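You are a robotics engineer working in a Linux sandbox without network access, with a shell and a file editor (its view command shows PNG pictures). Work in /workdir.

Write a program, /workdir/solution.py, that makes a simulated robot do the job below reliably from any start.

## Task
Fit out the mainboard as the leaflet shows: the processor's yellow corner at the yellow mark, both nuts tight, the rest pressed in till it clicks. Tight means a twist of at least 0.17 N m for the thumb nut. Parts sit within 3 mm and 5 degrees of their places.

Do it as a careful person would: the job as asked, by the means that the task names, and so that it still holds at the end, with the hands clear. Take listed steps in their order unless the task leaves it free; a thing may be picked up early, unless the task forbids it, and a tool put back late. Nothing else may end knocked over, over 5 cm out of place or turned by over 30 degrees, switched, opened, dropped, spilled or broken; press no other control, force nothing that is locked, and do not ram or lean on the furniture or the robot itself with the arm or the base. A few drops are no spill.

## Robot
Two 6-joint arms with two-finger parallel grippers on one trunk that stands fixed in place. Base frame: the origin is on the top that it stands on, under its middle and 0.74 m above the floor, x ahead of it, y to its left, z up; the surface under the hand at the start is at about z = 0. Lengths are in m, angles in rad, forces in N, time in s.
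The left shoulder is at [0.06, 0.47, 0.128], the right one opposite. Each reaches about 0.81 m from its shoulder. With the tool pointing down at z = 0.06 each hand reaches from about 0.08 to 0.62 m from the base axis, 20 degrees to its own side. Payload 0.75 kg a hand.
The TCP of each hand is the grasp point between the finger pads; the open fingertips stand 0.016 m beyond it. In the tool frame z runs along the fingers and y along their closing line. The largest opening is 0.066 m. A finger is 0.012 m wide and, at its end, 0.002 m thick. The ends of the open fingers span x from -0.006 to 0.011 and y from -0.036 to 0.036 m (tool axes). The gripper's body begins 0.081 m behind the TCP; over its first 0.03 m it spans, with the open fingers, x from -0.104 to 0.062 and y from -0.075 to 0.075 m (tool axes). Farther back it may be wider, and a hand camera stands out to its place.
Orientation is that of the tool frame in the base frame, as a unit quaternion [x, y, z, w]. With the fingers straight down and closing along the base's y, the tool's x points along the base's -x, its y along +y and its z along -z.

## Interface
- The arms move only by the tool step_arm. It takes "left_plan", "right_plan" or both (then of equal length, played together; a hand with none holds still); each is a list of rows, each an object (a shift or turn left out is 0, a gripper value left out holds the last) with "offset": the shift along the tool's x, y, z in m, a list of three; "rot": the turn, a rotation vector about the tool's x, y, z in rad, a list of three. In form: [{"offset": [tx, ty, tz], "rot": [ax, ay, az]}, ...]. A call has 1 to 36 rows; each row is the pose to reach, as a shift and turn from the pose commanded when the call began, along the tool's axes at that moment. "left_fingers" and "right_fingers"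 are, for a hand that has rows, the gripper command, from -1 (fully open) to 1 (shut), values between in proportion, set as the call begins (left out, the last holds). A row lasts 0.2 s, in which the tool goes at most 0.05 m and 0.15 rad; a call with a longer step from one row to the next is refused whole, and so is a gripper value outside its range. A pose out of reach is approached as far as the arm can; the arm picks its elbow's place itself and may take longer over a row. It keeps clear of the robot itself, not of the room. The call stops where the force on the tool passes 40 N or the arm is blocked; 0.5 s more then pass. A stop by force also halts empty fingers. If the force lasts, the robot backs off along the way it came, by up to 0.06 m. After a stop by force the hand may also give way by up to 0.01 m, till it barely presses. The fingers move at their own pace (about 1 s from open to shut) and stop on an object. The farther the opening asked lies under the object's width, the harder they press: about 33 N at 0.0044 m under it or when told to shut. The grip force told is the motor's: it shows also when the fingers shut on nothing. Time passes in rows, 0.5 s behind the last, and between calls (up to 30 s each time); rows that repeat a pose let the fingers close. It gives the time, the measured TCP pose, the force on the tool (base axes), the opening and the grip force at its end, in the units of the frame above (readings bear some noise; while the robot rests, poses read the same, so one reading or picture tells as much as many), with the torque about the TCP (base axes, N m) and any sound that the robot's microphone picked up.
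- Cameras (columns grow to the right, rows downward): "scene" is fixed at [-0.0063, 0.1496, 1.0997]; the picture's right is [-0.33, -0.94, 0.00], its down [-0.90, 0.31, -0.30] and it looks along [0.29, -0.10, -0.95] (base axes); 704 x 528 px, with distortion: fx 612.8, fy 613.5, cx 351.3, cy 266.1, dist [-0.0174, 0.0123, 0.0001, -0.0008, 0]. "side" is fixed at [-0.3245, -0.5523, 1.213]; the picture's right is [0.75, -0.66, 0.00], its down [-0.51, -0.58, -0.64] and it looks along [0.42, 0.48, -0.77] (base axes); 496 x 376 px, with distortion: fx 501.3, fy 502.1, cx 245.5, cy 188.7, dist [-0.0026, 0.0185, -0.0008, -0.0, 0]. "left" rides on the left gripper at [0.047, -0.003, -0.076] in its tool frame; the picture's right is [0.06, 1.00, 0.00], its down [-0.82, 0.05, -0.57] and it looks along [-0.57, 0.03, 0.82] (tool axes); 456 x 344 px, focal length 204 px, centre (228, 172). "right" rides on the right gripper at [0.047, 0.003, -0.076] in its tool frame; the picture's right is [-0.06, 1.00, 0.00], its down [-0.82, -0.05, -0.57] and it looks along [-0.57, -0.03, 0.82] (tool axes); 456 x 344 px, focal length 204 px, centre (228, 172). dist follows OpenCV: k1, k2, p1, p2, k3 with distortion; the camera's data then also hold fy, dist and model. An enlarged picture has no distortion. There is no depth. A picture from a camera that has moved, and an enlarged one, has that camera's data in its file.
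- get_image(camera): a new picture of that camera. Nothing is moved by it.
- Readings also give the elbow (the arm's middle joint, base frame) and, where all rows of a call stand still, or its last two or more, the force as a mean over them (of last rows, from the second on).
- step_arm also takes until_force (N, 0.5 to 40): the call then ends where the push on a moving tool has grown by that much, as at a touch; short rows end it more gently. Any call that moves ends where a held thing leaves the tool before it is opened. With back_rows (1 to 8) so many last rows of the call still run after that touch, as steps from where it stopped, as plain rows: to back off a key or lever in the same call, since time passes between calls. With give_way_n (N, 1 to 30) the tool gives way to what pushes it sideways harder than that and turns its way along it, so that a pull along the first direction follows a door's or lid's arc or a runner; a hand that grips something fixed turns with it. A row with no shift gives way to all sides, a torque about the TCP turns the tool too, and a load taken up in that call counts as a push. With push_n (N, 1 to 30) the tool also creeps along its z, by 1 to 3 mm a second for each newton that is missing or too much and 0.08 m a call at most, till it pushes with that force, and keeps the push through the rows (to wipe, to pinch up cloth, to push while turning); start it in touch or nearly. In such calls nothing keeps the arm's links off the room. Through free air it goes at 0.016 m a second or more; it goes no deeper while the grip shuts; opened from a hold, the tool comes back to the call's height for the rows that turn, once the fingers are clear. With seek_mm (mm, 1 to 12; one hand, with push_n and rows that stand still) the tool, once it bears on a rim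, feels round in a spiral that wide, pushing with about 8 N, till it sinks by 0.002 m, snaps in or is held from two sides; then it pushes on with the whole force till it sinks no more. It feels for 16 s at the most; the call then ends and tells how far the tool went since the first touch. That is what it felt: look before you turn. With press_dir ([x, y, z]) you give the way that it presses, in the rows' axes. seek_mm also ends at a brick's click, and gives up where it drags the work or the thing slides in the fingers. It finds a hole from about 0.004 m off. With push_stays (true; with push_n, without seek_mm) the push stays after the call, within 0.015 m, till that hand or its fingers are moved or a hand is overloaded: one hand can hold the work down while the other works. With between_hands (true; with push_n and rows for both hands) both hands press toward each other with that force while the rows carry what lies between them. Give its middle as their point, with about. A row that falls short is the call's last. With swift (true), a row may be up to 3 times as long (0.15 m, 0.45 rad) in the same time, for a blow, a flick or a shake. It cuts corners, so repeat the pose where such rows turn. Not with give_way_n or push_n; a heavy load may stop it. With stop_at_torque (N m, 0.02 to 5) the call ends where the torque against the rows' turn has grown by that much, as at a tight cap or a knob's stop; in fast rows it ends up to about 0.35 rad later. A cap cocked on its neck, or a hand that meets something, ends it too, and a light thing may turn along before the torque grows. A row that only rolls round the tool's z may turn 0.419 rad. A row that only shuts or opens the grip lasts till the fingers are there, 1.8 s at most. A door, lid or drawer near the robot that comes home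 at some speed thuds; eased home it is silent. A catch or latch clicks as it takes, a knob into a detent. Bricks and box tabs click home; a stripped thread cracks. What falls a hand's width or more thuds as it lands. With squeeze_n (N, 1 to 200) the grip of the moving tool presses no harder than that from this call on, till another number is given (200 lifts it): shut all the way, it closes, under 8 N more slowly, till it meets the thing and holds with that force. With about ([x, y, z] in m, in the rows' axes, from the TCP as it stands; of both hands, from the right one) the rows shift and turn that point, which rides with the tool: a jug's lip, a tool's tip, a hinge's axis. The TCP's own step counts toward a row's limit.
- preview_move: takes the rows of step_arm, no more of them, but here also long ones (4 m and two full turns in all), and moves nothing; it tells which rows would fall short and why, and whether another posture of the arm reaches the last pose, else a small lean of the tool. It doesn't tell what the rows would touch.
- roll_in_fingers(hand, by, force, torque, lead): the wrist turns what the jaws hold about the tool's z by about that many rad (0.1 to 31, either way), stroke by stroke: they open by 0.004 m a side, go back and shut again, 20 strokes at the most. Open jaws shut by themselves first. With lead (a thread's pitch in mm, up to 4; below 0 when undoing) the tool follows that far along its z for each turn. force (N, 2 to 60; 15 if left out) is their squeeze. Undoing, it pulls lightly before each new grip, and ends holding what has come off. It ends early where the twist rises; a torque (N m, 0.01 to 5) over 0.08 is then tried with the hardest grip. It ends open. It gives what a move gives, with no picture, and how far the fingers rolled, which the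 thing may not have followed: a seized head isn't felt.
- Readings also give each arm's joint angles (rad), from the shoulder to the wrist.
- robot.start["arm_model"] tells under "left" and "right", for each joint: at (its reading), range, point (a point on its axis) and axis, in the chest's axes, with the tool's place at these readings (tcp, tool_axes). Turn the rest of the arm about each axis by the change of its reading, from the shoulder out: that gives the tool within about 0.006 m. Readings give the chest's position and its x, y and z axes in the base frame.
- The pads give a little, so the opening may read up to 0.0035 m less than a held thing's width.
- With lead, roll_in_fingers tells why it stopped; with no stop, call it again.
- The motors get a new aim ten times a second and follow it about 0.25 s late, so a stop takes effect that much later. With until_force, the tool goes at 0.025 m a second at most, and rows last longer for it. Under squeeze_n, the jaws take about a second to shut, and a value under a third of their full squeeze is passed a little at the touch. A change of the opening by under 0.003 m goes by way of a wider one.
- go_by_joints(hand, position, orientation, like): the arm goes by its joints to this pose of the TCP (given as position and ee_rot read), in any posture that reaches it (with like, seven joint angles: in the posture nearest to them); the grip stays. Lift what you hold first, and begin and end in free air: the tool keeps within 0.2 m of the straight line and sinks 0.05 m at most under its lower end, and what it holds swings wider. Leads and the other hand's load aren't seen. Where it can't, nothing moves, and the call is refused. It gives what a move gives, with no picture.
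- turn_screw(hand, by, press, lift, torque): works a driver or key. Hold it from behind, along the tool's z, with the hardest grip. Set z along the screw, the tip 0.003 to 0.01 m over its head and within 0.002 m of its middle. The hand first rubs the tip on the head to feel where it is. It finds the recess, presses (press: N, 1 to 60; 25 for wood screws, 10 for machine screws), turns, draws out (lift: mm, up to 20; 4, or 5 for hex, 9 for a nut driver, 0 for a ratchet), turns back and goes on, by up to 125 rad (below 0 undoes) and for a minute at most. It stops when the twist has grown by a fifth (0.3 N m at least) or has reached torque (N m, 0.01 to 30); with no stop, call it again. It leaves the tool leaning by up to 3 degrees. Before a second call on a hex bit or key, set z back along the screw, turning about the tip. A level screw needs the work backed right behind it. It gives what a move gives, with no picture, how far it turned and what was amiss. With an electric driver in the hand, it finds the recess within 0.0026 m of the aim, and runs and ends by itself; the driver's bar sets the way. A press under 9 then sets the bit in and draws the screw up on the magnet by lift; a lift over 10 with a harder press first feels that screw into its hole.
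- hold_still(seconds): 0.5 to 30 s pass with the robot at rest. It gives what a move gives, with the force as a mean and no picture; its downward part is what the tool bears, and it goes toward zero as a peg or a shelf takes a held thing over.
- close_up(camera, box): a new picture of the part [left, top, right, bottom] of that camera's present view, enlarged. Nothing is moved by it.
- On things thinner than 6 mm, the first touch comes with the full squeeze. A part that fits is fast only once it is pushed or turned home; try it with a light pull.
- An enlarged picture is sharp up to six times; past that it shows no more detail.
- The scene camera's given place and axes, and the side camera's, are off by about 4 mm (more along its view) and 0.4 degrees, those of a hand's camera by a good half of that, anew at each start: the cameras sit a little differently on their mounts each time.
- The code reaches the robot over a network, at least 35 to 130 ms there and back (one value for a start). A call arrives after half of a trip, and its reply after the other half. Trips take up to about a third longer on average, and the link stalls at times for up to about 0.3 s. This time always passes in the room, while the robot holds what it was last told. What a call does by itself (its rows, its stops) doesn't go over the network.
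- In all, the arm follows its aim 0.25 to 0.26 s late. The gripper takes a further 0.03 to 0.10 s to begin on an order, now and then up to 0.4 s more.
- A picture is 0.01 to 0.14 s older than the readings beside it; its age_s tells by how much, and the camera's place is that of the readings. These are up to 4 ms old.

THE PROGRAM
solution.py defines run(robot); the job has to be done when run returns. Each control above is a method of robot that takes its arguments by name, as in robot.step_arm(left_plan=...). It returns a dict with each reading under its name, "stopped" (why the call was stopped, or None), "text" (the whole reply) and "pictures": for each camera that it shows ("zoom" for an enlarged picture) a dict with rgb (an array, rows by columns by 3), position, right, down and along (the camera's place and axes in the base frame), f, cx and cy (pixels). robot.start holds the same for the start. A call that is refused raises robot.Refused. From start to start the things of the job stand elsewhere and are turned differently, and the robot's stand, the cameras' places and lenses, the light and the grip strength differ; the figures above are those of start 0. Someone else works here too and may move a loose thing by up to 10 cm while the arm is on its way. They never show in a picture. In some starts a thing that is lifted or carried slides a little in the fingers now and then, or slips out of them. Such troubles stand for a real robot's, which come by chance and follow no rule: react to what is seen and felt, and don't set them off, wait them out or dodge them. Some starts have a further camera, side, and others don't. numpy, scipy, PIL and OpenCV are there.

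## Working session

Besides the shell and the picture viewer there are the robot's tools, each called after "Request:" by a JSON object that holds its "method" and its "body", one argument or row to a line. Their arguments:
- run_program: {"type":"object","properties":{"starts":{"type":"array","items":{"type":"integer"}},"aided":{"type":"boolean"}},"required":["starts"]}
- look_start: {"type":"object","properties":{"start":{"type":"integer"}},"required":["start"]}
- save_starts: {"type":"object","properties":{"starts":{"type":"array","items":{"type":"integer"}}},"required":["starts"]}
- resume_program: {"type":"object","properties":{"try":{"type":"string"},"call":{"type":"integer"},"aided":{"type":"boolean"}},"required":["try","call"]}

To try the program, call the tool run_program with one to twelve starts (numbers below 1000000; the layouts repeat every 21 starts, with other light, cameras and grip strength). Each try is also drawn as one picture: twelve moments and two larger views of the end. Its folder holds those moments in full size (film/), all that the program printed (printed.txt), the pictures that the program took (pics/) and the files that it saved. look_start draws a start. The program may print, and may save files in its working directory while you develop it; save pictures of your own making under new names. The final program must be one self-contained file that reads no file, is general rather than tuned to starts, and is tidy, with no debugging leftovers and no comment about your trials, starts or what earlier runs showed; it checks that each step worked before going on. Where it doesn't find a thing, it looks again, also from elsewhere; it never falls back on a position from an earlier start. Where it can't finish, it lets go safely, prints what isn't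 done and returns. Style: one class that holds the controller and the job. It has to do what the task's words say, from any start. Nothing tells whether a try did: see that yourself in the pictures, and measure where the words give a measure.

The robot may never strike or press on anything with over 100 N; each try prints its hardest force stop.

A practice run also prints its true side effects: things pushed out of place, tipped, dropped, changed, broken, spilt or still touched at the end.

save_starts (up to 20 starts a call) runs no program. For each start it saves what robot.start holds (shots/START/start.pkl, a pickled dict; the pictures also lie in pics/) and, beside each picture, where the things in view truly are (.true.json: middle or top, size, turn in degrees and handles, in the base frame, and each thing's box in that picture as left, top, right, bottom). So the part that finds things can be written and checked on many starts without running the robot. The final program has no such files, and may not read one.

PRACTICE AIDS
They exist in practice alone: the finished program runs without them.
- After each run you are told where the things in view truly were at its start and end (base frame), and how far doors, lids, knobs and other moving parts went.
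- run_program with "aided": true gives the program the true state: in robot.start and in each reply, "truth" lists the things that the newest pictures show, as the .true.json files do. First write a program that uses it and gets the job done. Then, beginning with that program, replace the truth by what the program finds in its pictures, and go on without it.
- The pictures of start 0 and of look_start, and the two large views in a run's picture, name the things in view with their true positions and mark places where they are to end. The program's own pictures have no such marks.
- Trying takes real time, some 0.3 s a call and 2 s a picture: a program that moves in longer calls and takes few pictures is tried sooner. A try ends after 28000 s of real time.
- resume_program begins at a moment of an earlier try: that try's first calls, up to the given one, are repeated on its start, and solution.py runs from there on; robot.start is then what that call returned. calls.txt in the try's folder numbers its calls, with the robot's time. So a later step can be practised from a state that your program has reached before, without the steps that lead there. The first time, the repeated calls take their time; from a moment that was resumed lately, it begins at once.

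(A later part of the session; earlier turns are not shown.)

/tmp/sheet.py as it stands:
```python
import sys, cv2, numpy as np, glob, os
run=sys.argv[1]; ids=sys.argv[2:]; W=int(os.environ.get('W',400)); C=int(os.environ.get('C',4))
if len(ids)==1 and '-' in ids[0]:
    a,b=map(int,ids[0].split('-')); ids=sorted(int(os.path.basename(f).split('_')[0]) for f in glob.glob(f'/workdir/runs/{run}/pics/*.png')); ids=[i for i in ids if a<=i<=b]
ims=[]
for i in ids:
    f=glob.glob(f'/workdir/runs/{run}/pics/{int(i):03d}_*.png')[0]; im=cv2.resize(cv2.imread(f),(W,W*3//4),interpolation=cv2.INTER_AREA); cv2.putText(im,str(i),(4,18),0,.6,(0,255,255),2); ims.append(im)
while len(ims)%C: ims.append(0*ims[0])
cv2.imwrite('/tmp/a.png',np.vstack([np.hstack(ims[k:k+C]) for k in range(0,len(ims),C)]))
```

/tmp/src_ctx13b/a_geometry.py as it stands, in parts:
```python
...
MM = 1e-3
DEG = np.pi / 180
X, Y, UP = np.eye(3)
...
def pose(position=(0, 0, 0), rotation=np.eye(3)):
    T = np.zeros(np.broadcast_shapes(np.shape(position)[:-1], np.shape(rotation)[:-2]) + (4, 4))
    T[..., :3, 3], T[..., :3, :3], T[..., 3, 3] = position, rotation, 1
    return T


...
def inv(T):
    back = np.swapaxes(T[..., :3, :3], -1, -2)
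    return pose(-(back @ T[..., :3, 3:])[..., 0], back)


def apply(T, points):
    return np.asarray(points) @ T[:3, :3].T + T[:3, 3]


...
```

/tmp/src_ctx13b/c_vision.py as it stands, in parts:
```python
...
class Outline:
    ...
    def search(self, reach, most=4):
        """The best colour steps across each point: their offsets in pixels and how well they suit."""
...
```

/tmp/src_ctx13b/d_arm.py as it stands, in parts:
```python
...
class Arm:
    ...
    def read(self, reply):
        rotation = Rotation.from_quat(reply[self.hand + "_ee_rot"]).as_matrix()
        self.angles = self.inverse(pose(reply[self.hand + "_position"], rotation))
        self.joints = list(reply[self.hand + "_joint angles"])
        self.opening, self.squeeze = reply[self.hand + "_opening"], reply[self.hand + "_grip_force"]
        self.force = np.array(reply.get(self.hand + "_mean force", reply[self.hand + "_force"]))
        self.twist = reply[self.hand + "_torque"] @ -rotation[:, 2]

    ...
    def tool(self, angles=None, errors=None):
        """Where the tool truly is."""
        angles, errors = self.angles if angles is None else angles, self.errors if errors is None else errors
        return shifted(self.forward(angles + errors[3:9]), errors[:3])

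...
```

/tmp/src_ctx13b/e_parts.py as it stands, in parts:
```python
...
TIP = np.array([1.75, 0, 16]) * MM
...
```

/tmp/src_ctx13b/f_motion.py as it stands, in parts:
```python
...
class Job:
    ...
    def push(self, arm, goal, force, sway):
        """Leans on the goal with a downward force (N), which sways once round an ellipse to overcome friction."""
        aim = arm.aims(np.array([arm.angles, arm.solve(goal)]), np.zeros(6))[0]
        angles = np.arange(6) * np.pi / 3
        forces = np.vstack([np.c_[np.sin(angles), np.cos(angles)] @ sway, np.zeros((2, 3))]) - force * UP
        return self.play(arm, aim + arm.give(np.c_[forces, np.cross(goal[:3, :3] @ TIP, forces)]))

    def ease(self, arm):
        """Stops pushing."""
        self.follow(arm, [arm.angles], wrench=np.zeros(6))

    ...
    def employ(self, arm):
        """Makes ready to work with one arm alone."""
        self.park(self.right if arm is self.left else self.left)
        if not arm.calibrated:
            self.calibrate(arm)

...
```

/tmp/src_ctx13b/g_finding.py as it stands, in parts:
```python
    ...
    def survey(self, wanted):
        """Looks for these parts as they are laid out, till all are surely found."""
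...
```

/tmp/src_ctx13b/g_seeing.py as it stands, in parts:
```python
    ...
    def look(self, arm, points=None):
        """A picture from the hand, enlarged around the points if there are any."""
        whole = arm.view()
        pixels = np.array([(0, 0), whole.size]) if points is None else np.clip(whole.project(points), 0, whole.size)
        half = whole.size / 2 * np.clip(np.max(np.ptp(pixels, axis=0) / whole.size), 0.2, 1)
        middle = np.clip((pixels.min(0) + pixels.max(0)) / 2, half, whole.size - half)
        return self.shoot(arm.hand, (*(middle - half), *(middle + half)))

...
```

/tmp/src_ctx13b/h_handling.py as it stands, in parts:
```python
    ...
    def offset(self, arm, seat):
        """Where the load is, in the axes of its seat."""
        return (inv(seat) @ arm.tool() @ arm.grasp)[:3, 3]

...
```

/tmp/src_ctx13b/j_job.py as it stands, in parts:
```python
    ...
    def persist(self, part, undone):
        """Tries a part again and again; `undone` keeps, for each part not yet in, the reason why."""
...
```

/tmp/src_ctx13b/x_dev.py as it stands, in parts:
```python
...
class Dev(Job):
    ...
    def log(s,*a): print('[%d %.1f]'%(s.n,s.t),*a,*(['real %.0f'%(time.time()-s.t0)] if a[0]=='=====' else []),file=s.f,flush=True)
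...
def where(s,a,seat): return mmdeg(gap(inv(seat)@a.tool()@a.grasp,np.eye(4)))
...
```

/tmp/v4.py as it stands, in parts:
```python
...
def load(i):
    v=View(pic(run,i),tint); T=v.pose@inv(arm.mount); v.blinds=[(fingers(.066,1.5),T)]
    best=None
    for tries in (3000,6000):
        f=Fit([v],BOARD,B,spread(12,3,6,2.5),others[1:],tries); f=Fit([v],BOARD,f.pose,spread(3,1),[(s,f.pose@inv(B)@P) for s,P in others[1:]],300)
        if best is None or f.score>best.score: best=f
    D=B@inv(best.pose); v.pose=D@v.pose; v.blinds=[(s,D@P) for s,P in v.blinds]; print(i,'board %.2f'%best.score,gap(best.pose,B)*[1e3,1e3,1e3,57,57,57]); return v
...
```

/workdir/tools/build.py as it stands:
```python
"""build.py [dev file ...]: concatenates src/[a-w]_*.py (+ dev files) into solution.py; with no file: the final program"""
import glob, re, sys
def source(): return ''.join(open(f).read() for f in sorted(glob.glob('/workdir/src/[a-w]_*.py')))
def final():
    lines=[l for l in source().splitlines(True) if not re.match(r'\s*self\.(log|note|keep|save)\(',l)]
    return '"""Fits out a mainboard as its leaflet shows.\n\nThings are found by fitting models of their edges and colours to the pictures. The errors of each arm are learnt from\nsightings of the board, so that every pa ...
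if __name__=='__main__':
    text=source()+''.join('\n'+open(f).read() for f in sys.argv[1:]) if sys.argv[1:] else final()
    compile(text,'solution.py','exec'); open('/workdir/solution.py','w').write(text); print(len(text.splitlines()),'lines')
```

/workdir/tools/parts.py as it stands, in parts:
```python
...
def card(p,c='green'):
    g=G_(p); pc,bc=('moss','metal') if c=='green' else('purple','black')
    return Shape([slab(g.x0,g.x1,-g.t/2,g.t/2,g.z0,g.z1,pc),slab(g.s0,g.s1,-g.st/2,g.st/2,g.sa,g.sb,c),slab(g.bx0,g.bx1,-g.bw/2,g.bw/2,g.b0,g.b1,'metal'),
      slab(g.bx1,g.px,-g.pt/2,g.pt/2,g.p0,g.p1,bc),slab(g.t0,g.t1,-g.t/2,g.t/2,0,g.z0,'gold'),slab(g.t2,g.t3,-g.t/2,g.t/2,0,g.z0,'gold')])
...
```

View /tmp/b.png

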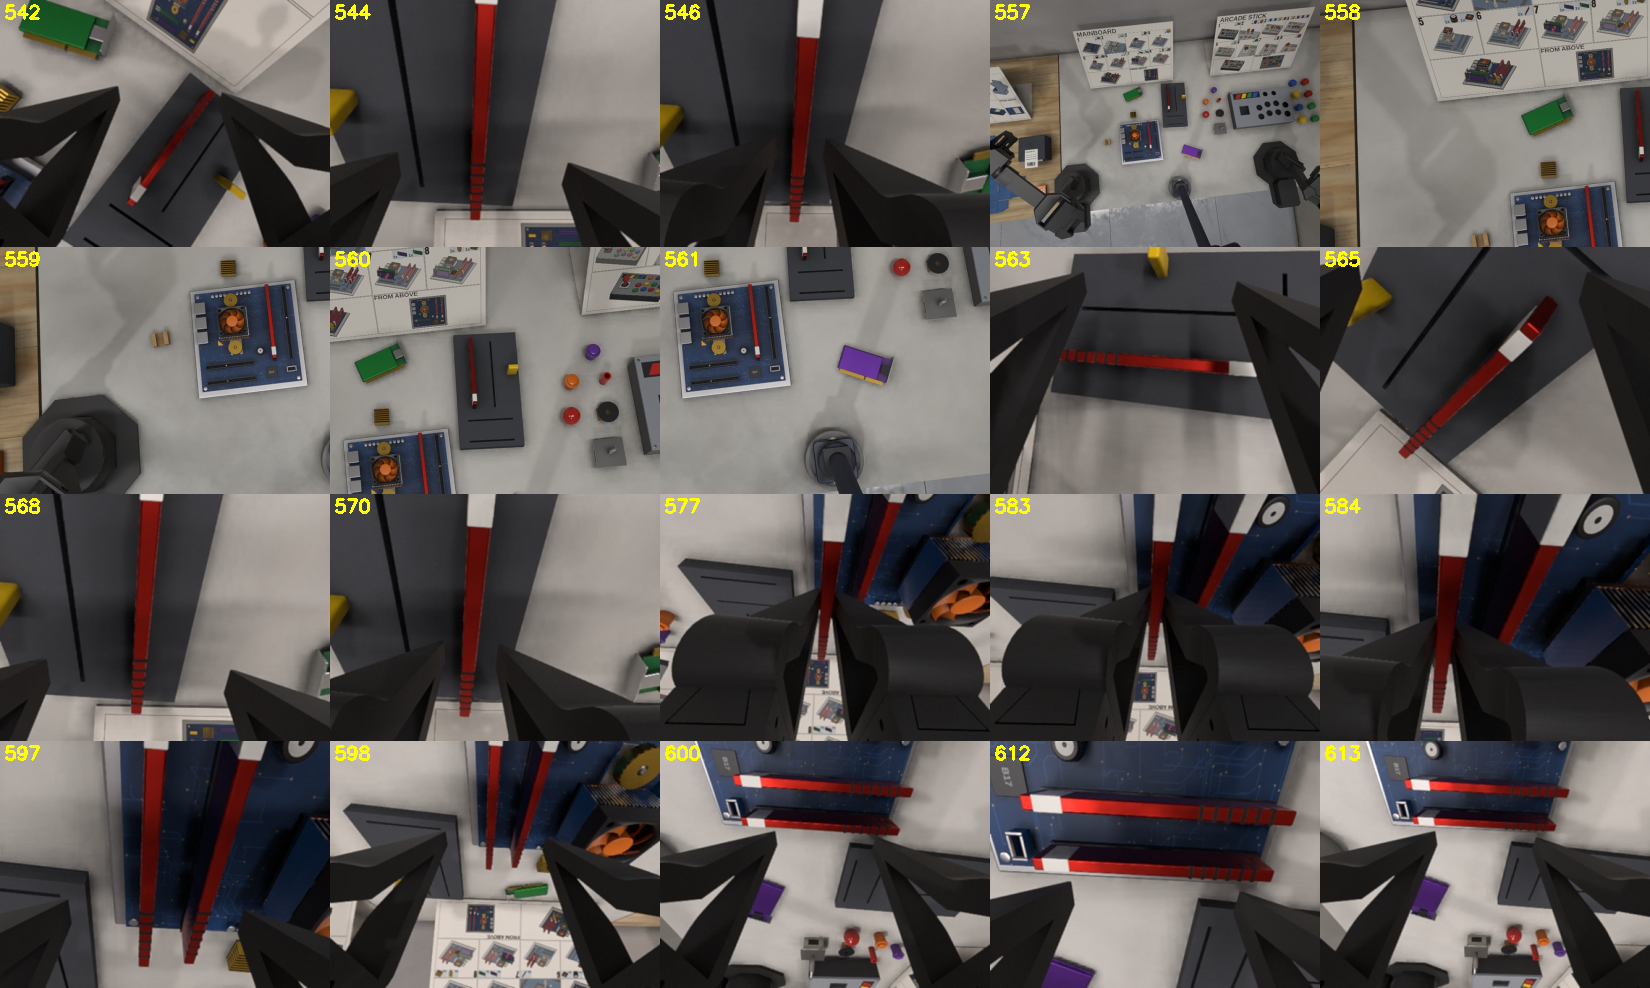

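View /tmp/a.png

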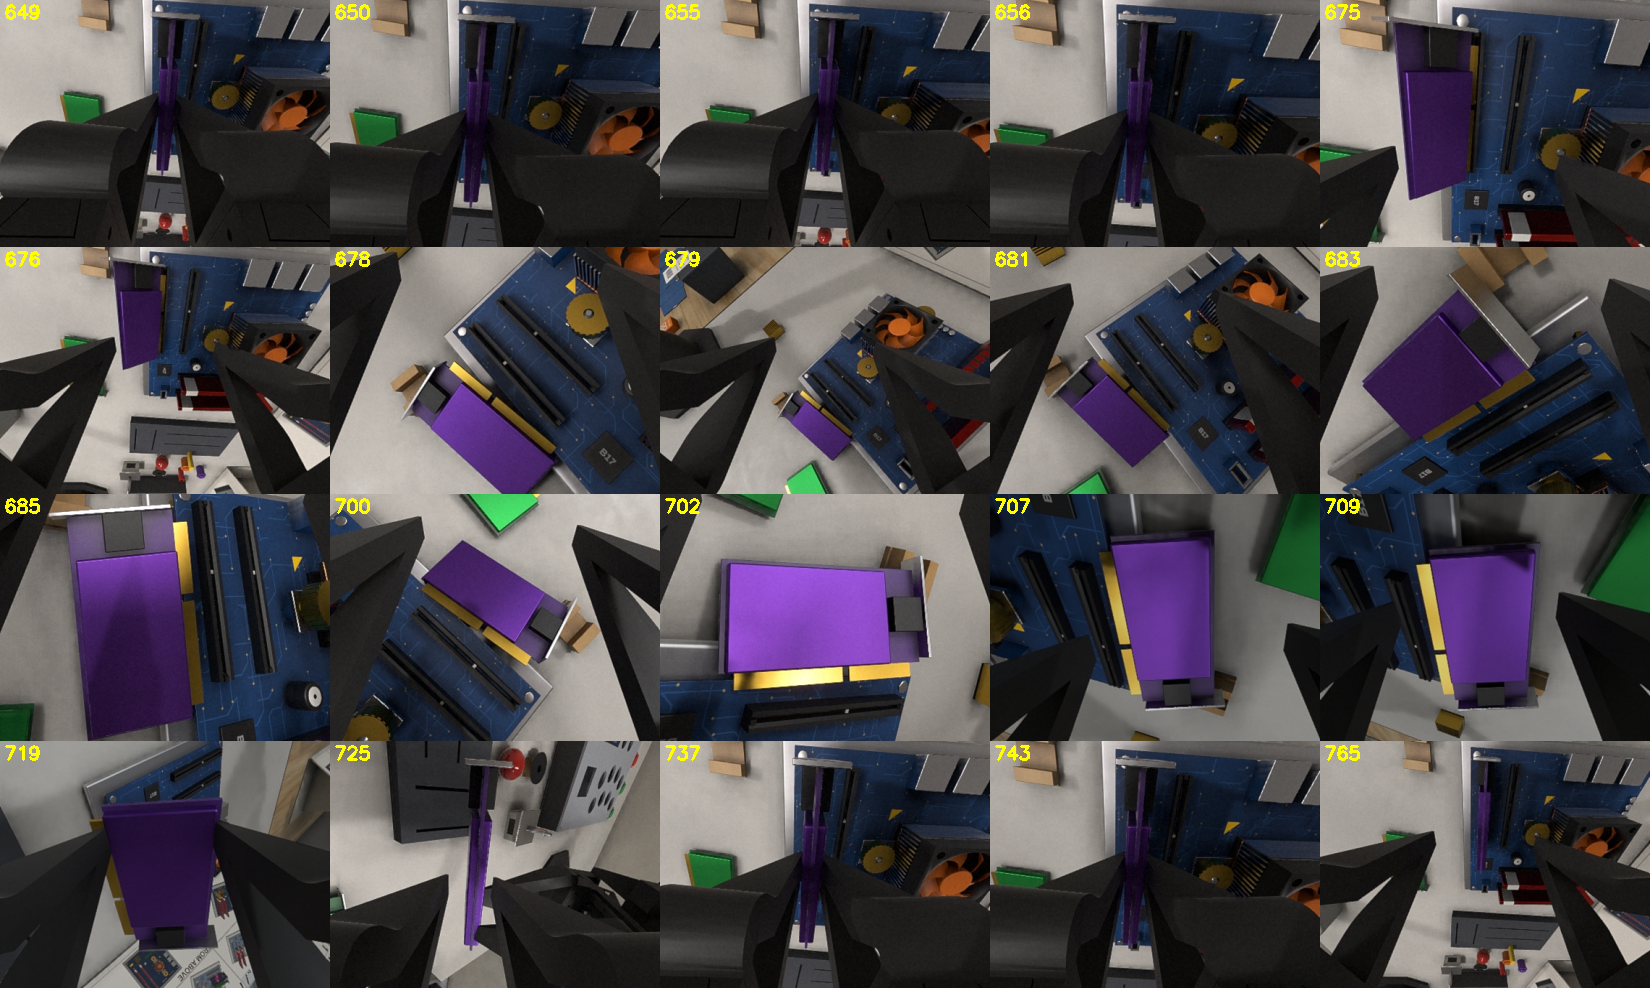

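```bash
cd /workdir; cat > /tmp/cards.py <<'E'
import glob,re,sys
for f in sorted(glob.glob('/workdir/runs/0[34]*_start*/log.txt')):
    run=f.split('/')[3]
    if int(run[:3])<int(sys.argv[1]): continue
    L=open(f).read().split('\n'); part=None; seq=[]; out=[]
    for i,l in enumerate(L):
        if '=====' in l or 'REVIEW' in l:
            if part and re.search(sys.argv[2],part) and seq: print(run,part,' '.join(seq))
            part=l.split('=====')[1].split('real')[0].strip() if '=====' in l else None; seq=[]
        m=re.search(r'(touch|bear|thumbs) ([\d.]+ )?\[([^\]]*)\]',l)
        if m:
            v=list(map(float,m.group(3).split()))
            if m.group(1)=='touch': seq.append('T(%.1f,%.1f,%.1f)'%tuple(v[:3]))
            elif m.group(1)=='bear': seq.append('%.1f'%v[2])
            else: seq.append('th%.1f'%v[2])
        if 'snap' in l or 'click' in l: seq.append('CLICK')
        if 'RETRY' in l: seq.append('RETRY')
        if 'TROUBLE' in l: seq.append('TROUBLE:'+l.split('TROUBLE')[1][:30])
E
python3 /tmp/cards.py 38 card | cut -c1-260
```

```text
038_start0 network card 0 T(1.7,0.8,4.9) T(0.3,0.9,6.0) T(-0.3,0.9,5.0) T(0.8,0.7,5.9) 4.5 3.1 2.4 -0.2 CLICK th0.5
038_start0 sound card 0 T(1.4,0.2,5.0) T(1.4,0.3,5.1) T(0.4,0.2,5.7) 4.0 3.3 1.7 1.3 th3.0 th2.6 CLICK th0.0
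038_start10 network card 0 T(0.7,0.2,4.0) 3.3 3.0 2.9 th4.8 th4.5 th4.0 CLICK th0.1
038_start10 sound card 0 T(1.3,-0.3,5.1) T(0.7,-0.3,5.3) 4.1 3.1 2.3 th2.6 th2.5 CLICK th-0.1
038_start8 sound card 0 T(0.9,0.7,6.5) T(0.8,0.8,6.4) 5.2 4.7 3.2 th3.2 th3.0 CLICK th-0.2
038_start8 network card 0 T(0.6,0.7,6.0) 5.7 5.5 5.5 RETRY T(0.2,0.1,6.3) 6.3 6.2 6.1 RETRY T(0.4,0.5,5.3) 4.8 4.7 3.3 th4.7 th4.2 th2.1 CLICK th-0.3
038_start9 sound card 0 TROUBLE: the fingers did not get hold 
038_start9 sound card 1 TROUBLE: it is not where it was seen
038_start9 sound card 2 T(1.3,0.2,4.8) T(1.2,0.1,5.3) T(0.6,0.1,4.7) 3.4 3.2 2.0 CLICK -0.5
038_start9 network card 0 TROUBLE: the fingers did not get hold 
038_start9 network card 1 TROUBLE: it is nowhere to be seen
038_start9 network card 2 TROUBLE: it is nowhere to be seen
038_start9 network card 3 TROUBLE: it is nowhere to be seen
038_start9 network card 4 TROUBLE: it is not where it was seen
038_start9 network card 0 TROUBLE: it is not where it was seen
038_start9 network card 1 TROUBLE: it is not where it was seen
038_start9 network card 2 TROUBLE: it is not where it was seen
038_start9 network card 3 TROUBLE: it is not where it was seen
038_start9 network card 4 TROUBLE: it is not where it was seen
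038_start9 network card 0 TROUBLE: it is not where it was seen
038_start9 network card 1 TROUBLE: something is in the fingers' 
038_start9 network card 2 TROUBLE: it is not where it was seen
038_start9 network card 3 TROUBLE: it is not where it was seen
038_start9 network card 4 TROUBLE: it is not where it was seen
039_start15 sound card 0 T(0.3,0.1,6.2) 5.2 4.7 3.4 CLICK 0.2
039_start15 network card 0 T(-1.4,0.8,4.8) T(-0.2,0.2,6.0) 4.3 3.6 1.9 CLICK -1.0
039_start16 network card 0 T(0.4,-0.1,5.0) 4.5 3.5 CLICK 0.6
039_start16 sound card 0 T(-1.6,1.0,7.7) T(-0.9,0.6,7.6) T(0.7,0.3,7.5) 7.7 6.1 6.0 5.8 RETRY T(-2.2,1.4,5.9) T(-0.8,0.4,5.5) 5.4 5.2 4.6 4.1 RETRY T(-1.9,1.0,6.2) T(-0.2,0.6,6.3) 5.3 4.9 4.0 2.5 th4.0 th1.6 CLICK th-0.3
039_start19 sound card 0 T(1.0,0.2,6.0) T(-0.5,-0.0,5.7) 4.9 3.3 2.3 0.8 CLICK th1.2
039_start19 network card 0 T(1.0,0.2,5.5) T(-0.3,0.2,5.0) 4.3 3.1 3.0 0.5 CLICK th0.9
039_start7 network card 0 T(0.9,0.2,6.8) T(1.3,0.1,6.9) T(0.7,0.3,7.5) 6.7 6.6 5.2 th3.7 th3.3 CLICK th0.3
039_start7 sound card 0 T(2.0,1.6,7.5) T(0.1,0.6,7.4) 7.3 7.2 7.2 RETRY T(1.4,0.9,6.5) T(0.3,0.9,6.4) 6.5 6.5 6.3 RETRY T(1.2,1.4,6.9) T(1.4,1.5,6.9) T(2.3,-0.8,8.2) T(-0.8,-0.6,8.4) 8.4 8.3 8.2 RETRY T(1.0,0.1,5.4) T(-0.2,-0.2,6.1) 5.1 4.4 2.7 th3.1 th2.6 th2
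040_start1 sound card TROUBLE: dropped
040_start1 network card TROUBLE: dropped TROUBLE: no clear way for the arm
040_start11 sound card TROUBLE: dropped
040_start5 sound card TROUBLE: dropped
041_start43 network card 0 T(1.1,-0.1,6.1) T(0.3,0.1,5.9) 5.3 4.4 2.7 th2.3 th1.8 CLICK th0.6
041_start43 sound card 0 T(0.2,-0.1,5.9) 5.6 4.1 3.4 th4.5 th3.3 CLICK th0.4
041_start45 sound card 0 T(2.1,1.5,10.1) RETRY T(1.9,1.8,9.4) RETRY T(0.3,0.7,9.5) 9.5 7.5 6.8 6.4 RETRY T(0.5,-0.2,5.5) 4.9 4.0 2.6 0.9 CLICK th1.4
041_start45 network card 0 T(1.1,0.3,5.5) T(0.8,0.2,5.2) 4.3 4.2 3.8 3.0 th4.0 th3.7 CLICK th0.5
041_start47 network card 0 T(0.3,0.7,6.4) 5.3 4.3 3.7 3.4 th5.0 th4.6 th2.6 CLICK th0.1
041_start47 sound card 0 T(-0.2,0.2,6.4) 6.3 6.3 6.1 6.1 RETRY T(0.7,-0.6,6.3) 5.9 5.8 5.8 5.6 RETRY T(1.7,0.1,6.7) T(0.7,0.2,6.8) 6.8 6.5 6.5 6.4 RETRY T(0.0,-0.2,6.5) 6.5 6.5 6.2 6.1 RETRY T(1.3,-0.2,6.2) T(-0.4,-0.6,5.7) 5.6 5.6 5.5 5.4 RETRY T(0.6,-0.5,6.0
041_start47 sound card 1 T(1.4,-0.6,5.4) T(0.9,0.4,5.8) T(0.3,0.1,5.5) 4.8 4.4 2.9 1.9 th2.3 CLICK th1.1
041_start53 sound card 0 T(-1.0,-0.3,7.3) T(-0.5,0.0,6.7) 5.6 5.0 3.6 2.8 th3.6 th3.1 CLICK th0.2
041_start53 network card 0 T(-0.2,-0.0,5.7) 5.0 3.8 2.2 0.7 th1.1 th0.9 CLICK th-0.1
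042_start54 sound card 0 T(1.0,-1.3,6.2) T(0.2,-0.2,6.6) 5.2 4.9 3.3 th4.5 th4.4 th3.5 CLICK th1.1
042_start54 network card 0 T(0.2,-0.4,9.8) 9.9 9.7 9.0 RETRY T(0.6,-0.8,8.9) 6.3 6.1 6.0 RETRY T(0.9,-0.1,9.4) 9.2 8.5 8.4 RETRY T(1.2,-0.9,10.6) RETRY T(0.3,-0.0,7.4) 7.4 7.4 7.5 RETRY T(1.2,-0.6,9.8) RETRY T(1.4,-0.5,9.8) RETRY T(0.2,-0.9,8.2) T(0.1,-0.9,8.6
042_start54 network card 1 T(1.0,-0.6,6.4) T(0.0,-0.7,6.4) 5.1 3.8 2.6 th3.7 th3.7 CLICK th0.4
042_start55 sound card 0 T(0.6,-0.0,5.4) 4.4 4.1 2.9 CLICK -0.3
042_start55 network card 0 T(0.7,0.5,5.9) 4.4 3.8 3.4 CLICK 0.0
042_start56 sound card 0 T(1.4,-0.6,5.3) T(1.0,-0.5,5.5) T(-0.7,-0.1,5.4) 5.0 3.8 3.7 2.2 th3.2 th3.0 CLICK th0.9
042_start56 network card 0 T(0.2,1.0,5.0) T(0.9,0.5,5.9) T(0.7,0.4,5.9) 4.7 4.4 3.9 3.6 th5.4 th4.7 CLICK th1.3
042_start59 sound card 0 T(-0.1,-0.0,5.2) 4.7 4.2 3.2 th3.5 th3.1 CLICK th0.2
042_start59 network card 0 T(-0.4,0.4,5.5) 5.0 3.7 3.1 th2.8 th2.7 CLICK th-0.0
```

```bash
cd /workdir; sed -n 65,187p src/f_motion.py; cat src/g_seeing.py
```

```text
    def follow(self, arm, path, pace=1.0, rest=1, wrench=None, **options):
        """Runs through a list of angles, in free air or pushing with a wrench. Returns why it stopped short, if so."""
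        path = np.vstack([arm.angles, path])
        steps = gap(arm.forward(path[1:]), arm.forward(path[:-1]))
        length = np.r_[0, np.cumsum(np.maximum(norm(steps[:, :3]) / 0.034, norm(steps[:, 3:]) / 0.11) + 1e-6)]
        marks = np.linspace(0, length[-1], 2 + int(length[-1] / pace))
        path = np.stack([np.interp(marks, length, joint) for joint in path.T], 1)
        aims = list(arm.aims(path, np.zeros(6) if wrench is None else wrench))
        stopped = self.play(arm, aims + aims[-1:] * (rest + (length[-1] > 1)), **options)
        if wrench is None and not stopped:
            arm.sag = np.clip(arm.sag + (arm.angles - path[-1]) * np.clip(length[-1] / 3, 0.4, 0.9), *arm.SAG)
        return stopped

    def line(self, arm, goal, pace=1.0, **options):
        return self.follow(arm, arm.straight(arm.tool(), goal), pace, **options)

    def push(self, arm, goal, force, sway):
        """Leans on the goal with a downward force (N), which sways once round an ellipse to overcome friction."""
        aim = arm.aims(np.array([arm.angles, arm.solve(goal)]), np.zeros(6))[0]
        angles = np.arange(6) * np.pi / 3
        forces = np.vstack([np.c_[np.sin(angles), np.cos(angles)] @ sway, np.zeros((2, 3))]) - force * UP
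        return self.play(arm, aim + arm.give(np.c_[forces, np.cross(goal[:3, :3] @ TIP, forces)]))

    def ease(self, arm):
        """Stops pushing."""
        self.follow(arm, [arm.angles], wrench=np.zeros(6))

    def settle(self, arm, goal, within=0.7 * MM, tries=3):
        """Corrects in free air till the fingertips are at their goal."""
        for _ in range(tries):
            miss = gap(goal @ pose(TIP), arm.tool() @ pose(TIP))
            if norm(miss[:3]) < within and norm(miss[3:]) < within / (60 * MM) or self.line(arm, goal):
                break

    def grip(self, arm, opening, **options):
        rows = 2 + int(abs(opening - arm.opening) / (12 * MM))
        return self.send(arm, [arm.aim] * rows, opening, **options)

    def route(self, arm, goal, opening=None):
        """A clear way to the goal: straight up, over in an arch and down. At worst, the way up is taken on trust."""
        share = np.linspace(0, 1, 32)[1:-1, None]
        arches = (0, 0), (0.12, 0), (0.25, 0.15), (0.4, 0.35), (0.45, 0.15), (0.7, 0.6), (0.8, 0.3), (0, -0.25)
        demands = (0.03, False), (0.012, False), (0.012, True)
        for (margin, trusting), (lean, bend), height in itertools.product(demands, arches, (0, 0.11, 0.15, 0.2)):
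            up, down = (arm.rising(T, height) for T in (arm.tool(), goal))
            over = up[-1] + (down[-1] - up[-1]) * share
            over += np.sin(np.pi * share) ** 0.7 * (0, -lean, bend, 0, lean - bend, 0)
            over[:, 4] = np.minimum(over[:, 4], 2.1 + abs(np.cos(np.pi * share[:, 0])))
            path = np.vstack([up, over, down[::-1]])
            if self.is_clear(arm, path[(len(up) - 1) * trusting:], opening, margin):
                return path
        raise Trouble("no clear way for the arm")

    def travel(self, arm, goal, opening=None):
        if self.follow(arm, self.route(arm, goal, opening), opening=opening):
            raise Trouble("the arm was stopped on its way")

    def park(self, arm, swung=0.75):
        """Takes the hand out of the way of the work and of the scene camera."""
        goal = flat_pose(*arm.shoulder[:2], 0.3, swung * np.sign(arm.shoulder[1])) @ pose(X * 0.19, turn(Y * np.pi))
        if norm(gap(goal, arm.tool())[:3]) > 0.05:
            self.travel(arm, goal)
            self.anchor(arm)

    def anchor(self, arm):
        """Commands the pose that is on record outright; all other commands count from the one before."""
        T = arm.forward(arm.aim)
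        with contextlib.suppress(Trouble):
            if self.call("go_by_joints", hand=arm.hand, position=list(T[:3, 3]), like=arm.joints,
                         orientation=list(Rotation.from_matrix(T[:3, :3]).as_quat()))["stopped"]:
                arm.aim = arm.angles

    def employ(self, arm):
        """Makes ready to work with one arm alone."""
        self.park(self.right if arm is self.left else self.left)
        if not arm.calibrated:
            self.calibrate(arm)

    # ------------------------------------------------------------ keeping clear

    def things(self, *without):
        held = (self.left.load, self.right.load)
        return [thing for thing in [self.board, self.holder, self.rest] + self.fixtures + self.leaflets + self.parts
                if thing.pose is not None and thing not in without + held]

    def scenery(self, *without):
        """All that may hide or lie behind a thing in a picture, as (shape, pose) pairs."""
        held = [(arm.load.shape, arm.tool() @ arm.grasp) for arm in self.arms if arm.load and arm.load not in without]
        return [(thing.shape, thing.pose) for thing in self.things(*without)] + held

    def clearance(self, points, limit, *without):
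        """How far the points keep from the table and all that is on it, up to a limit."""
        return self.distance(points, min(limit, points[:, 2].min()), *without)

    def distance(self, points, limit, *without):
        """How far the points keep from the known things and from other clutter, up to a limit."""
        cells = np.clip((points[:, :2] - Chart.AREA[0]) // Chart.CELL, 0, np.array(self.clutter.shape) - 1).astype(int)
        aside = np.hypot(self.clutter[cells[:, 0], cells[:, 1]], np.maximum(points[:, 2] - 0.04, 0)) - 2 * MM
        limit = min(limit, aside.min())
        low, high = points.min(0), points.max(0)
        for thing in self.things(*without):
            middle = apply(thing.pose, thing.shape.middle)
            if norm(np.clip(middle, low, high) - middle) < norm(thing.shape.high - thing.shape.middle) + limit:
                limit = thing.shape.distance(apply(inv(thing.pose), points), limit)
        return limit

    def is_clear(self, arm, path, opening, margin):
        """Whether the hand and its load keep the margin from everything, or come no closer than at the ends."""
        if arm.room(path).min() < min(0, arm.room(path[0])):
            return False
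        opening = max(arm.opening, opening or 0)
        if not arm.fouls_base(path[0], opening) and any(arm.fouls_base(angles, opening) for angles in path[1:-1:2]):
            return False
        points = hand_skin(opening, 15)
        if arm.load:
            points = np.vstack([points, apply(arm.grasp, arm.load.skin)])
        tools = arm.tool(path)
        ends = [self.clearance(apply(tools[k], points), margin) - 2 * MM for k in (0, -1)]
        for T in tools[1:-1]:
            wanted = min(margin, *(end + 0.4 * norm(T[:2, 3] - tools[k][:2, 3]) for end, k in zip(ends, (0, -1))))
            if self.clearance(apply(T, points), wanted) < wanted:
                return False
        return True

    # ------------------------------------------------------------ seeing with a hand's camera

    def look(self, arm, points=None):
        """A picture from the hand, enlarged around the points if there are any."""
        whole = arm.view()
        pixels = np.array([(0, 0), whole.size]) if points is None else np.clip(whole.project(points), 0, whole.size)
        half = whole.size / 2 * np.clip(np.max(np.ptp(pixels, axis=0) / whole.size), 0.2, 1)
        middle = np.clip((pixels.min(0) + pixels.max(0)) / 2, half, whole.size - half)
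        return self.shoot(arm.hand, (*(middle - half), *(middle + half)))

    def vantages(self, arm, centre, near, far, lean):
        """Postures in which the hand's camera looks at a point from so far away, leaning by up to so much."""
        around, spin, leans, distances = self.random.rand(4, 4000, 1)
        back = turn(UP * around * 2 * np.pi) @ turn(X * leans * lean)
        tools = pose(centre + back[..., 2] * (near + (far - near) * distances),
                     back @ turn(UP * spin * 2 * np.pi) @ turn(X * (np.pi + 0.15))) @ inv(arm.mount)
        postures, margin = arm.solve(tools), 0.03 if arm.calibrated else 0.06
        postures = [angles for angles in postures[(arm.room(postures) > 0.15) & (abs(postures[:, 3]) < 1.3)][:200]
                    if self.clearance(apply(arm.tool(angles), hand_skin(WIDEST, 15)), margin) >= margin
                    and not arm.fouls_base(angles, WIDEST)]
        if not postures:
            raise Trouble("the hand's camera cannot be brought there")
        return np.array(postures)

    def face(self, arm, centre, distance, lean=0.2):
        """Brings the hand's camera to look at a point from about so far and so steeply, and from a new side."""
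        postures = self.vantages(arm, centre, distance - 0.02, distance + 0.12, 0.9)
        sights = arm.camera(postures)[:, :3, 3] - centre
        cost = (abs(np.arccos(sights[:, 2] / norm(sights)) - lean) + 6 * abs(norm(sights) - distance)
                + 0.2 * abs(postures - arm.angles).max(1) + (norm(sights + centre - arm.camera()[:3, 3]) < 0.05)
                + 2 * (cast(self.scenery(), centre + UP * 0.03, sights - UP * 0.03)[0] < 1))
        self.travel(arm, arm.tool(postures[cost.argmin()]), WIDEST)

    def sight_board(self, arm, views):
        """Learns the arm's errors from the board. Returns the board's pose as the arm sees it from here."""
        camera, board = arm.camera(), self.board.pose
        there = lever(board[:3, 3] - camera[:3, 3])
        doubt = np.linalg.cholesky(there @ arm.camera_doubt(arm.angles) @ there.T) * 1.5
        others = self.scenery(self.board)
        fit = Fit(views, BOARD, board, doubt, others, 0)
        if fit.score < 0.62 or not arm.calibrated:
            wide = Fit(views[:1], BOARD, board, spread(10, 5, 0.5, 0.2) if arm.calibrated else doubt, others, 3000)
            wide = Fit(views, BOARD, wide.pose, spread(3, 1.5), others, 0)
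            fit = wide if wide.score > fit.score + 0.1 or not arm.calibrated else fit
        self.note("board", arm, views, fit, others)
        if fit.score < (0.23 if arm.calibrated else 0.33):
            return None
        if arm.calibrated and norm(gap(fit.pose, board)[[0, 1, 5]] / (1, 1, 10)) > 2 * MM:
            self.log('BOARD MOVED', mmdeg(gap(fit.pose, board)))
            self.place_board(flat_pose(*fit.pose[:2, 3], 0, yaw_of(fit.pose)))
        back = np.linalg.inv(there)
        seen = self.board.pose @ inv(fit.pose) @ camera
        arm.learn(arm.angles, seen, back @ fit.covariance @ back.T)
        for view in views:
            view.pose = arm.camera()
        return arm.camera() @ inv(seen) @ self.board.pose

    def place_board(self, T):
        self.board.pose = T
        for part in self.parts:
            if part.seat is not None:
                part.pose = T @ part.seat

    def calibrate(self, arm):
        """Looks at the board from postures that tell most about the arm's errors, till they are well known."""
        far = np.clip(norm(self.board.pose[:3, 3] - arm.shoulder) / 0.25 - 2, 0, 1)
        postures = self.vantages(arm, self.board.pose[:3, 3], 0.22, 0.3 + 0.1 * far, 0.7 + 0.3 * far)
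        for _ in range(min(12, len(postures))):
            gain = np.linalg.slogdet(arm.camera_doubt(postures))[1]
            best = np.argmax(gain - 1.2 * abs(postures - arm.angles).max(1))
            self.travel(arm, arm.tool(postures[best]), WIDEST)
            self.sight_board(arm, [self.look(arm), self.look(arm, apply(self.board.pose, BOARD.corners * 0.6))])
            postures = np.delete(postures, best, 0)
            if len(arm.sightings) >= 6:
                arm.calibrated = True
                self.log('errors', arm.hand, arm.errors * 1e3)
                return
        raise Trouble("the hand's camera does not find the board")

    def sight_part(self, arm, part, doubt):
        """Finds a lying part anew from close by."""
        views = [self.look(arm, apply(part.pose, part.around()))]
        others = self.scenery(part)
        fit = locate(views[0], part.shape, part.pose, doubt, others, 1500)
        self.note(part.name, arm, views, fit, others)
        if fit.score < 0.25:
            part.lose()
            raise Trouble("it is not where it was seen")
        part.pose = fit.pose

    def sight_load(self, arm, view):
        """Finds how the part sits between the fingers; it is taken to have slid only where that shows clearly."""
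        tool, others = arm.tool(), self.scenery(arm.load)
        axes = lever(tool[:3, :3] @ (arm.grasp[:3, 3] - TIP)) @ np.kron(np.eye(2), tool[:3, :3])
        firm, loose, wild = (
            locate(view, arm.load.shape, tool @ arm.grasp, axes * doubt * np.repeat((MM, DEG), 3), others, 800)
            for doubt in ((0.5, 1.2, 1.2, 0.5, 0.15, 0.6), (3, 1.2, 4, 1, 4, 1), (6, 3, 6, 5, 10, 4)))
        fit = loose if loose.score > firm.score + 0.05 or arm.jolted else firm
        fit = wild if wild.score > fit.score + 0.12 else fit
        self.note("held " + arm.load.name, arm, [view], fit, others)
        self.log('  firm %.2f loose %.2f wild %.2f' % (firm.score, loose.score, wild.score), mmdeg(gap(inv(tool) @ fit.pose, arm.grasp)))
        if fit.score < 0.18:
            raise Trouble("it is not seen between the fingers")
        arm.grasp, arm.jolted = inv(tool) @ fit.pose, False

    def sight_seated(self, arm, part, board=None):
        """How far a part on the board is from its seat, in the seat's axes, and that seat's pose as the arm sees it."""
        view = self.look(arm, apply(self.board.pose @ part.seat, part.around()))
        if board is None:
            board = self.need_board(arm, [self.look(arm), view])
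        others = [(shape, board @ inv(self.board.pose) @ T) for shape, T in self.scenery(part)]
        fit = Fit([view], part.shape, board @ part.seat, spread(1.5, 1.5, 3, 2), others, 1500)
        self.note('seated ' + part.name, arm, [view], fit, others)
        miss = gap(inv(board @ part.seat) @ fit.pose, np.eye(4))
        self.log('SEATED', part.name, '%.2f' % fit.score, mmdeg(miss))
        return (miss if fit.score > 0.25 else np.ones(6)), board @ part.seat

    def need_board(self, arm, views):
        board = self.sight_board(arm, views)
        if board is None:
            self.overview = None
            raise Trouble("the board is not where it was seen")
        return board
```

```bash
cd /workdir; python3 - <<'E'
import json,glob
f=sorted(glob.glob('shots/*/pics/*scene*.true.json')+glob.glob('shots/*/*scene*.true.json'))[0]
d=json.load(open(f)); d=d if isinstance(d,list) else d.get('things',d)
for t in d:
    if 'card' in t['name'] or 'rig' in t['name']: print(t)
E
ls src /tmp/x_*.py exp* 2>/dev/null; grep -n "squeeze" src/*.py; grep -h "gripped" runs/04[12]_*/log.txt | awk '{print $5}' | sort -n | awk '{a[NR]=$1} END{for(i=1;i<=10;i++) printf "%s ", a[int(NR*i/10)]}'; for r in runs/04[12]_*; do echo $r $(grep -h gripped $r/log.txt | awk '{printf "%.0f ", $5}'); done
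```

```text
{'name': 'mainboard test rig', 'centre': [0.294, 0.184, 0.026], 'size': [0.2, 0.2, 0.051], 'yaw': -88.0, 'tilt': 0, 'foot_top_z': [0.0, 0.051], 'box': [211, 238, 348, 375]}
{'name': 'network card', 'centre': [0.11, -0.067, 0.006], 'size': [0.094, 0.016, 0.056], 'yaw': -9.0, 'tilt': 90, 'foot_top_z': [-0.004, 0.016], 'box': [422, 327, 464, 382]}
{'name': 'sound card', 'centre': [0.336, 0.05, 0.01], 'size': [0.094, 0.016, 0.056], 'yaw': -10.0, 'tilt': 79, 'foot_top_z': [-0.005, 0.025], 'box': [324, 237, 358, 287]}
src:
a_geometry.py
b_models.py
c_vision.py
c_whole.py
d_arm.py
e_parts.py
f_motion.py
g_finding.py
g_seeing.py
h_handling.py
i_nuts.py
j_job.py
x_dev.py
src/d_arm.py:41:        self.opening, self.squeeze = reply[self.hand + "_opening"], reply[self.hand + "_grip_force"]
src/h_handling.py:69:        self.log('gripped', arm.opening, arm.squeeze, 'width', grasp.width)
src/h_handling.py:162:        self.grip(arm, min(max(arm.opening, 10 * MM) + 8 * MM, WIDEST), squeeze_n=200)
src/h_handling.py:317:        for force in np.arange(5, min(part.force, max(0.85 * arm.squeeze, 18)), 6):
src/i_nuts.py:39:        The nut has flats, so the opening changes as they slip; at this squeeze that takes more twist than is asked for.
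src/i_nuts.py:52:            self.grip(arm, 0, squeeze_n=27)
src/i_nuts.py:60:            self.log('  stroke', np.array(openings) / MM, '%.2f %.0f' % (arm.twist, arm.squeeze))
src/i_nuts.py:61:            self.grip(arm, 29 * MM, squeeze_n=200)
26.1 26.9 27.1 27.9 31.4 32.1 32.8 32.9 33.2 33.9 runs/041_start43 27 27 27 27 27 28 26 27 27 27 27 27 27 27
runs/041_start45 33 33 33 33 33 33 33 33 33 34 33 33 33 32 33
runs/041_start47 32 32 32 32 32 32 32 32 32 31 32 32 32 32 32 32
runs/041_start53 28 28 28 28 28 28 28 28 28 28 28 28 28 28 28
runs/042_start54 26 26 26 26 26 26 26 26 26 26 26 25 25 26 26 26
runs/042_start55 33 33 33 33 33 33 33 34 33 33 33 33 33 33 33
runs/042_start56 33 33 33 32 33 32 33 34 33 33 33 33 33 33 33 33
runs/042_start59 28 27 26 27 27 27 27 27 28 27 27 27 27 27 27
```

```bash
cd /workdir; W=640 C=2 python3 /tmp/sheet.py 045_start128 656 675 676 678; sed -n 605,650p runs/045_start128/calls.txt | awk '{printf "%s:%s:%s ", $1,$2,substr($4,1,5)}'; cat src/b_models.py | sed -n 1,98p | grep -n -i -A6 "card\|slot"
```

```text
605:946.3:step_ 606:947.2:step_ 607:948.2:step_ 608:949.1:step_ 609:949.2:close 610:949.2:close 611:950.9:step_ 612:951.8:step_ 613:953.0:step_ 614:954.1:step_ 615:955.0:step_ 616:956.2:step_ 617:957.3:step_ 618:958.2:step_ 619:959.4:step_ 620:961.5:step_ 621:963.7:step_ 622:965.8:step_ 623:967.0:step_ 624:967.9:step_ 625:969.3:step_ 626:971.2:step_ 627:973.4:step_ 628:973.4:close 629:973.5:close 630:979.0:step_ 631:979.0:close 632:979.0:close 633:982.3:step_ 634:982.3:close 635:991.2:step_ 636:991.2:close 637:998.1:step_ 638:998.2:close 639:1006.3:step_ 640:1007.0:go_by 641:1007.1:close 642:1007.2:close 643:1007.2:close 644:1007.3:close 645:1007.3:close 646:1007.4:close 647:1007.5:close 648:1007.5:close 649:1007.6:close 650:1007.6:close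 58:def card_shape(board, shroud, port):
59-    return Shape([slab(-46, 46, -0.6, 0.6, 6, 50, board), slab(-27.9, 43.9, -4, 4, 6.3, 47.9, shroud),
60-                  slab(-47.2, -46, -8, 8, 8, 56, "metal"), slab(-46, -30, -5.9, 5.9, 20.1, 36, port),
61-                  slab(-40, -8.4, -0.6, 0.6, 0, 6, "gold"), slab(-5.4, 40, -0.6, 0.6, 0, 6, "gold")])
62-
63-
64:NETWORK_CARD, SOUND_CARD = card_shape("moss", "green", "metal"), card_shape("purple", "purple", "black")
65-
66-ARM_BASE = Shape([disc(0, 0, 108, 0, 22, "hidden"), disc(0, 0, 85, 22, 175, "hidden")])
67-LINK = Shape([disc(0, 0, 48, -40, 340, "hidden")])
68-POLE = Shape([disc(0, 0, 48, 0, 30, "hidden"), disc(0, 0, 20, 30, 500, "hidden")])
69-LEAFLET = Shape([taper(block(0, 0, 193, 420, 0, 0, "hidden"), block(42, 0, 8, 420, 270, 270, "hidden"))])
70-
```

View /tmp/a.png

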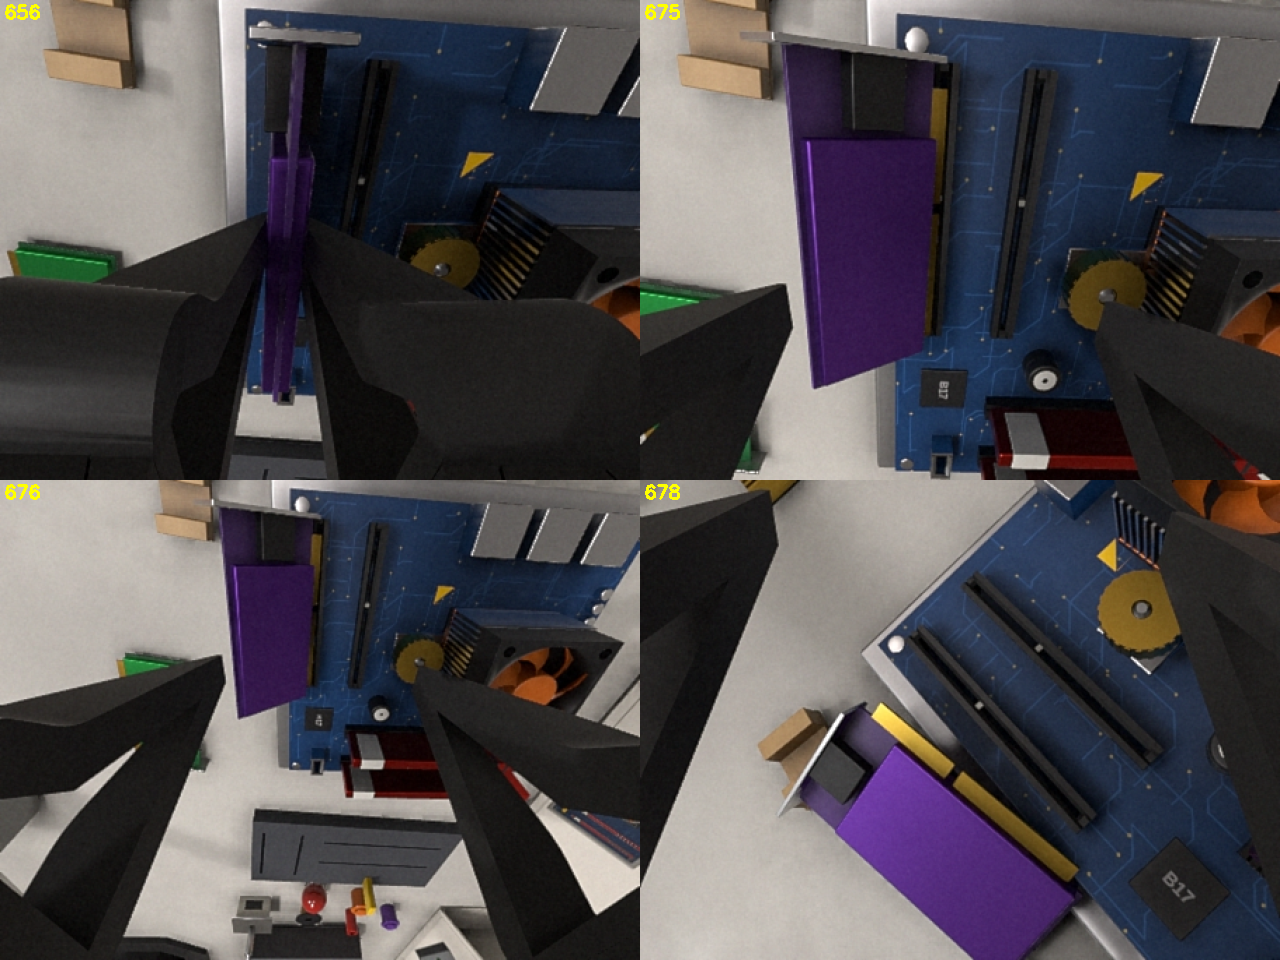

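```bash
cd /workdir; cat > /tmp/x_cards.py <<'E'
def true_of(s,name):
    n,t=s.truth[name][-1]; return 'true z %.0f tilt %d'%(t['centre'][2]*1e3-48.7,t['tilt'])+('' if n==s.n else ' OLD')
def press_in(self, arm, seat):
    part, clicks = arm.load, self.clicks
    size = (part.shape.high - part.shape.low)[:2]
    sway = seat[:3, :2].T * np.maximum(size / size.max(), 0.4)[:, None] * np.clip(size.max() / 0.025, 1.5, 4)
    arm.jolted, first = True, self.offset(arm, seat)[2]
    self.look(arm); self.log('EXP first', '%.0f'%arm.squeeze, where(self, arm, seat), true_of(self,part.name), 'lean %.0f'%(np.arccos(-arm.tool()[2,2])/DEG), 'tip', apply(inv(arm.grasp),TIP)*1e3)
    for force in (5,11,17,20,23,26,29,32,35):
        here = arm.tool() @ arm.grasp
        stopped = self.push(arm, pose(here[:3, 3] - UP * MM, seat[:3, :3]) @ inv(arm.grasp), force, sway * min(1, force / 10))
        miss = self.offset(arm, seat); F=arm.force
        self.look(arm); self.log('EXP', force, where(self, arm, seat), true_of(self,part.name), F, stopped, 'CLICK'*(self.clicks>clicks))
        if self.clicks > clicks or stopped or miss[2] < -2 * MM or abs(miss[:2]).max() > 3 * MM:
            break
    self.ease(arm)
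    self.look(arm); self.log('EXP eased', where(self, arm, seat), true_of(self,part.name))
    if self.clicks > clicks:
        return True
    sunk = miss[2] < max(0.6 * part.rim, 2.5 * MM, min(first, part.rim + MM) - 1.5 * MM)
    return sunk and abs(miss[:2]).max() <= 2.5 * MM
Dev.press_in=press_in
def experiment(s):
    s.survey(s.parts); s.employ(s.right); undone={}
    for p in sorted(s.parts[8:10], key=lambda card: 1 if card.pose is None else card.pose[1, 3]): s.persist(p,undone)
E
python3 tools/build.py src/x_dev.py /tmp/x_cards.py
```

```text
2141 lines
```

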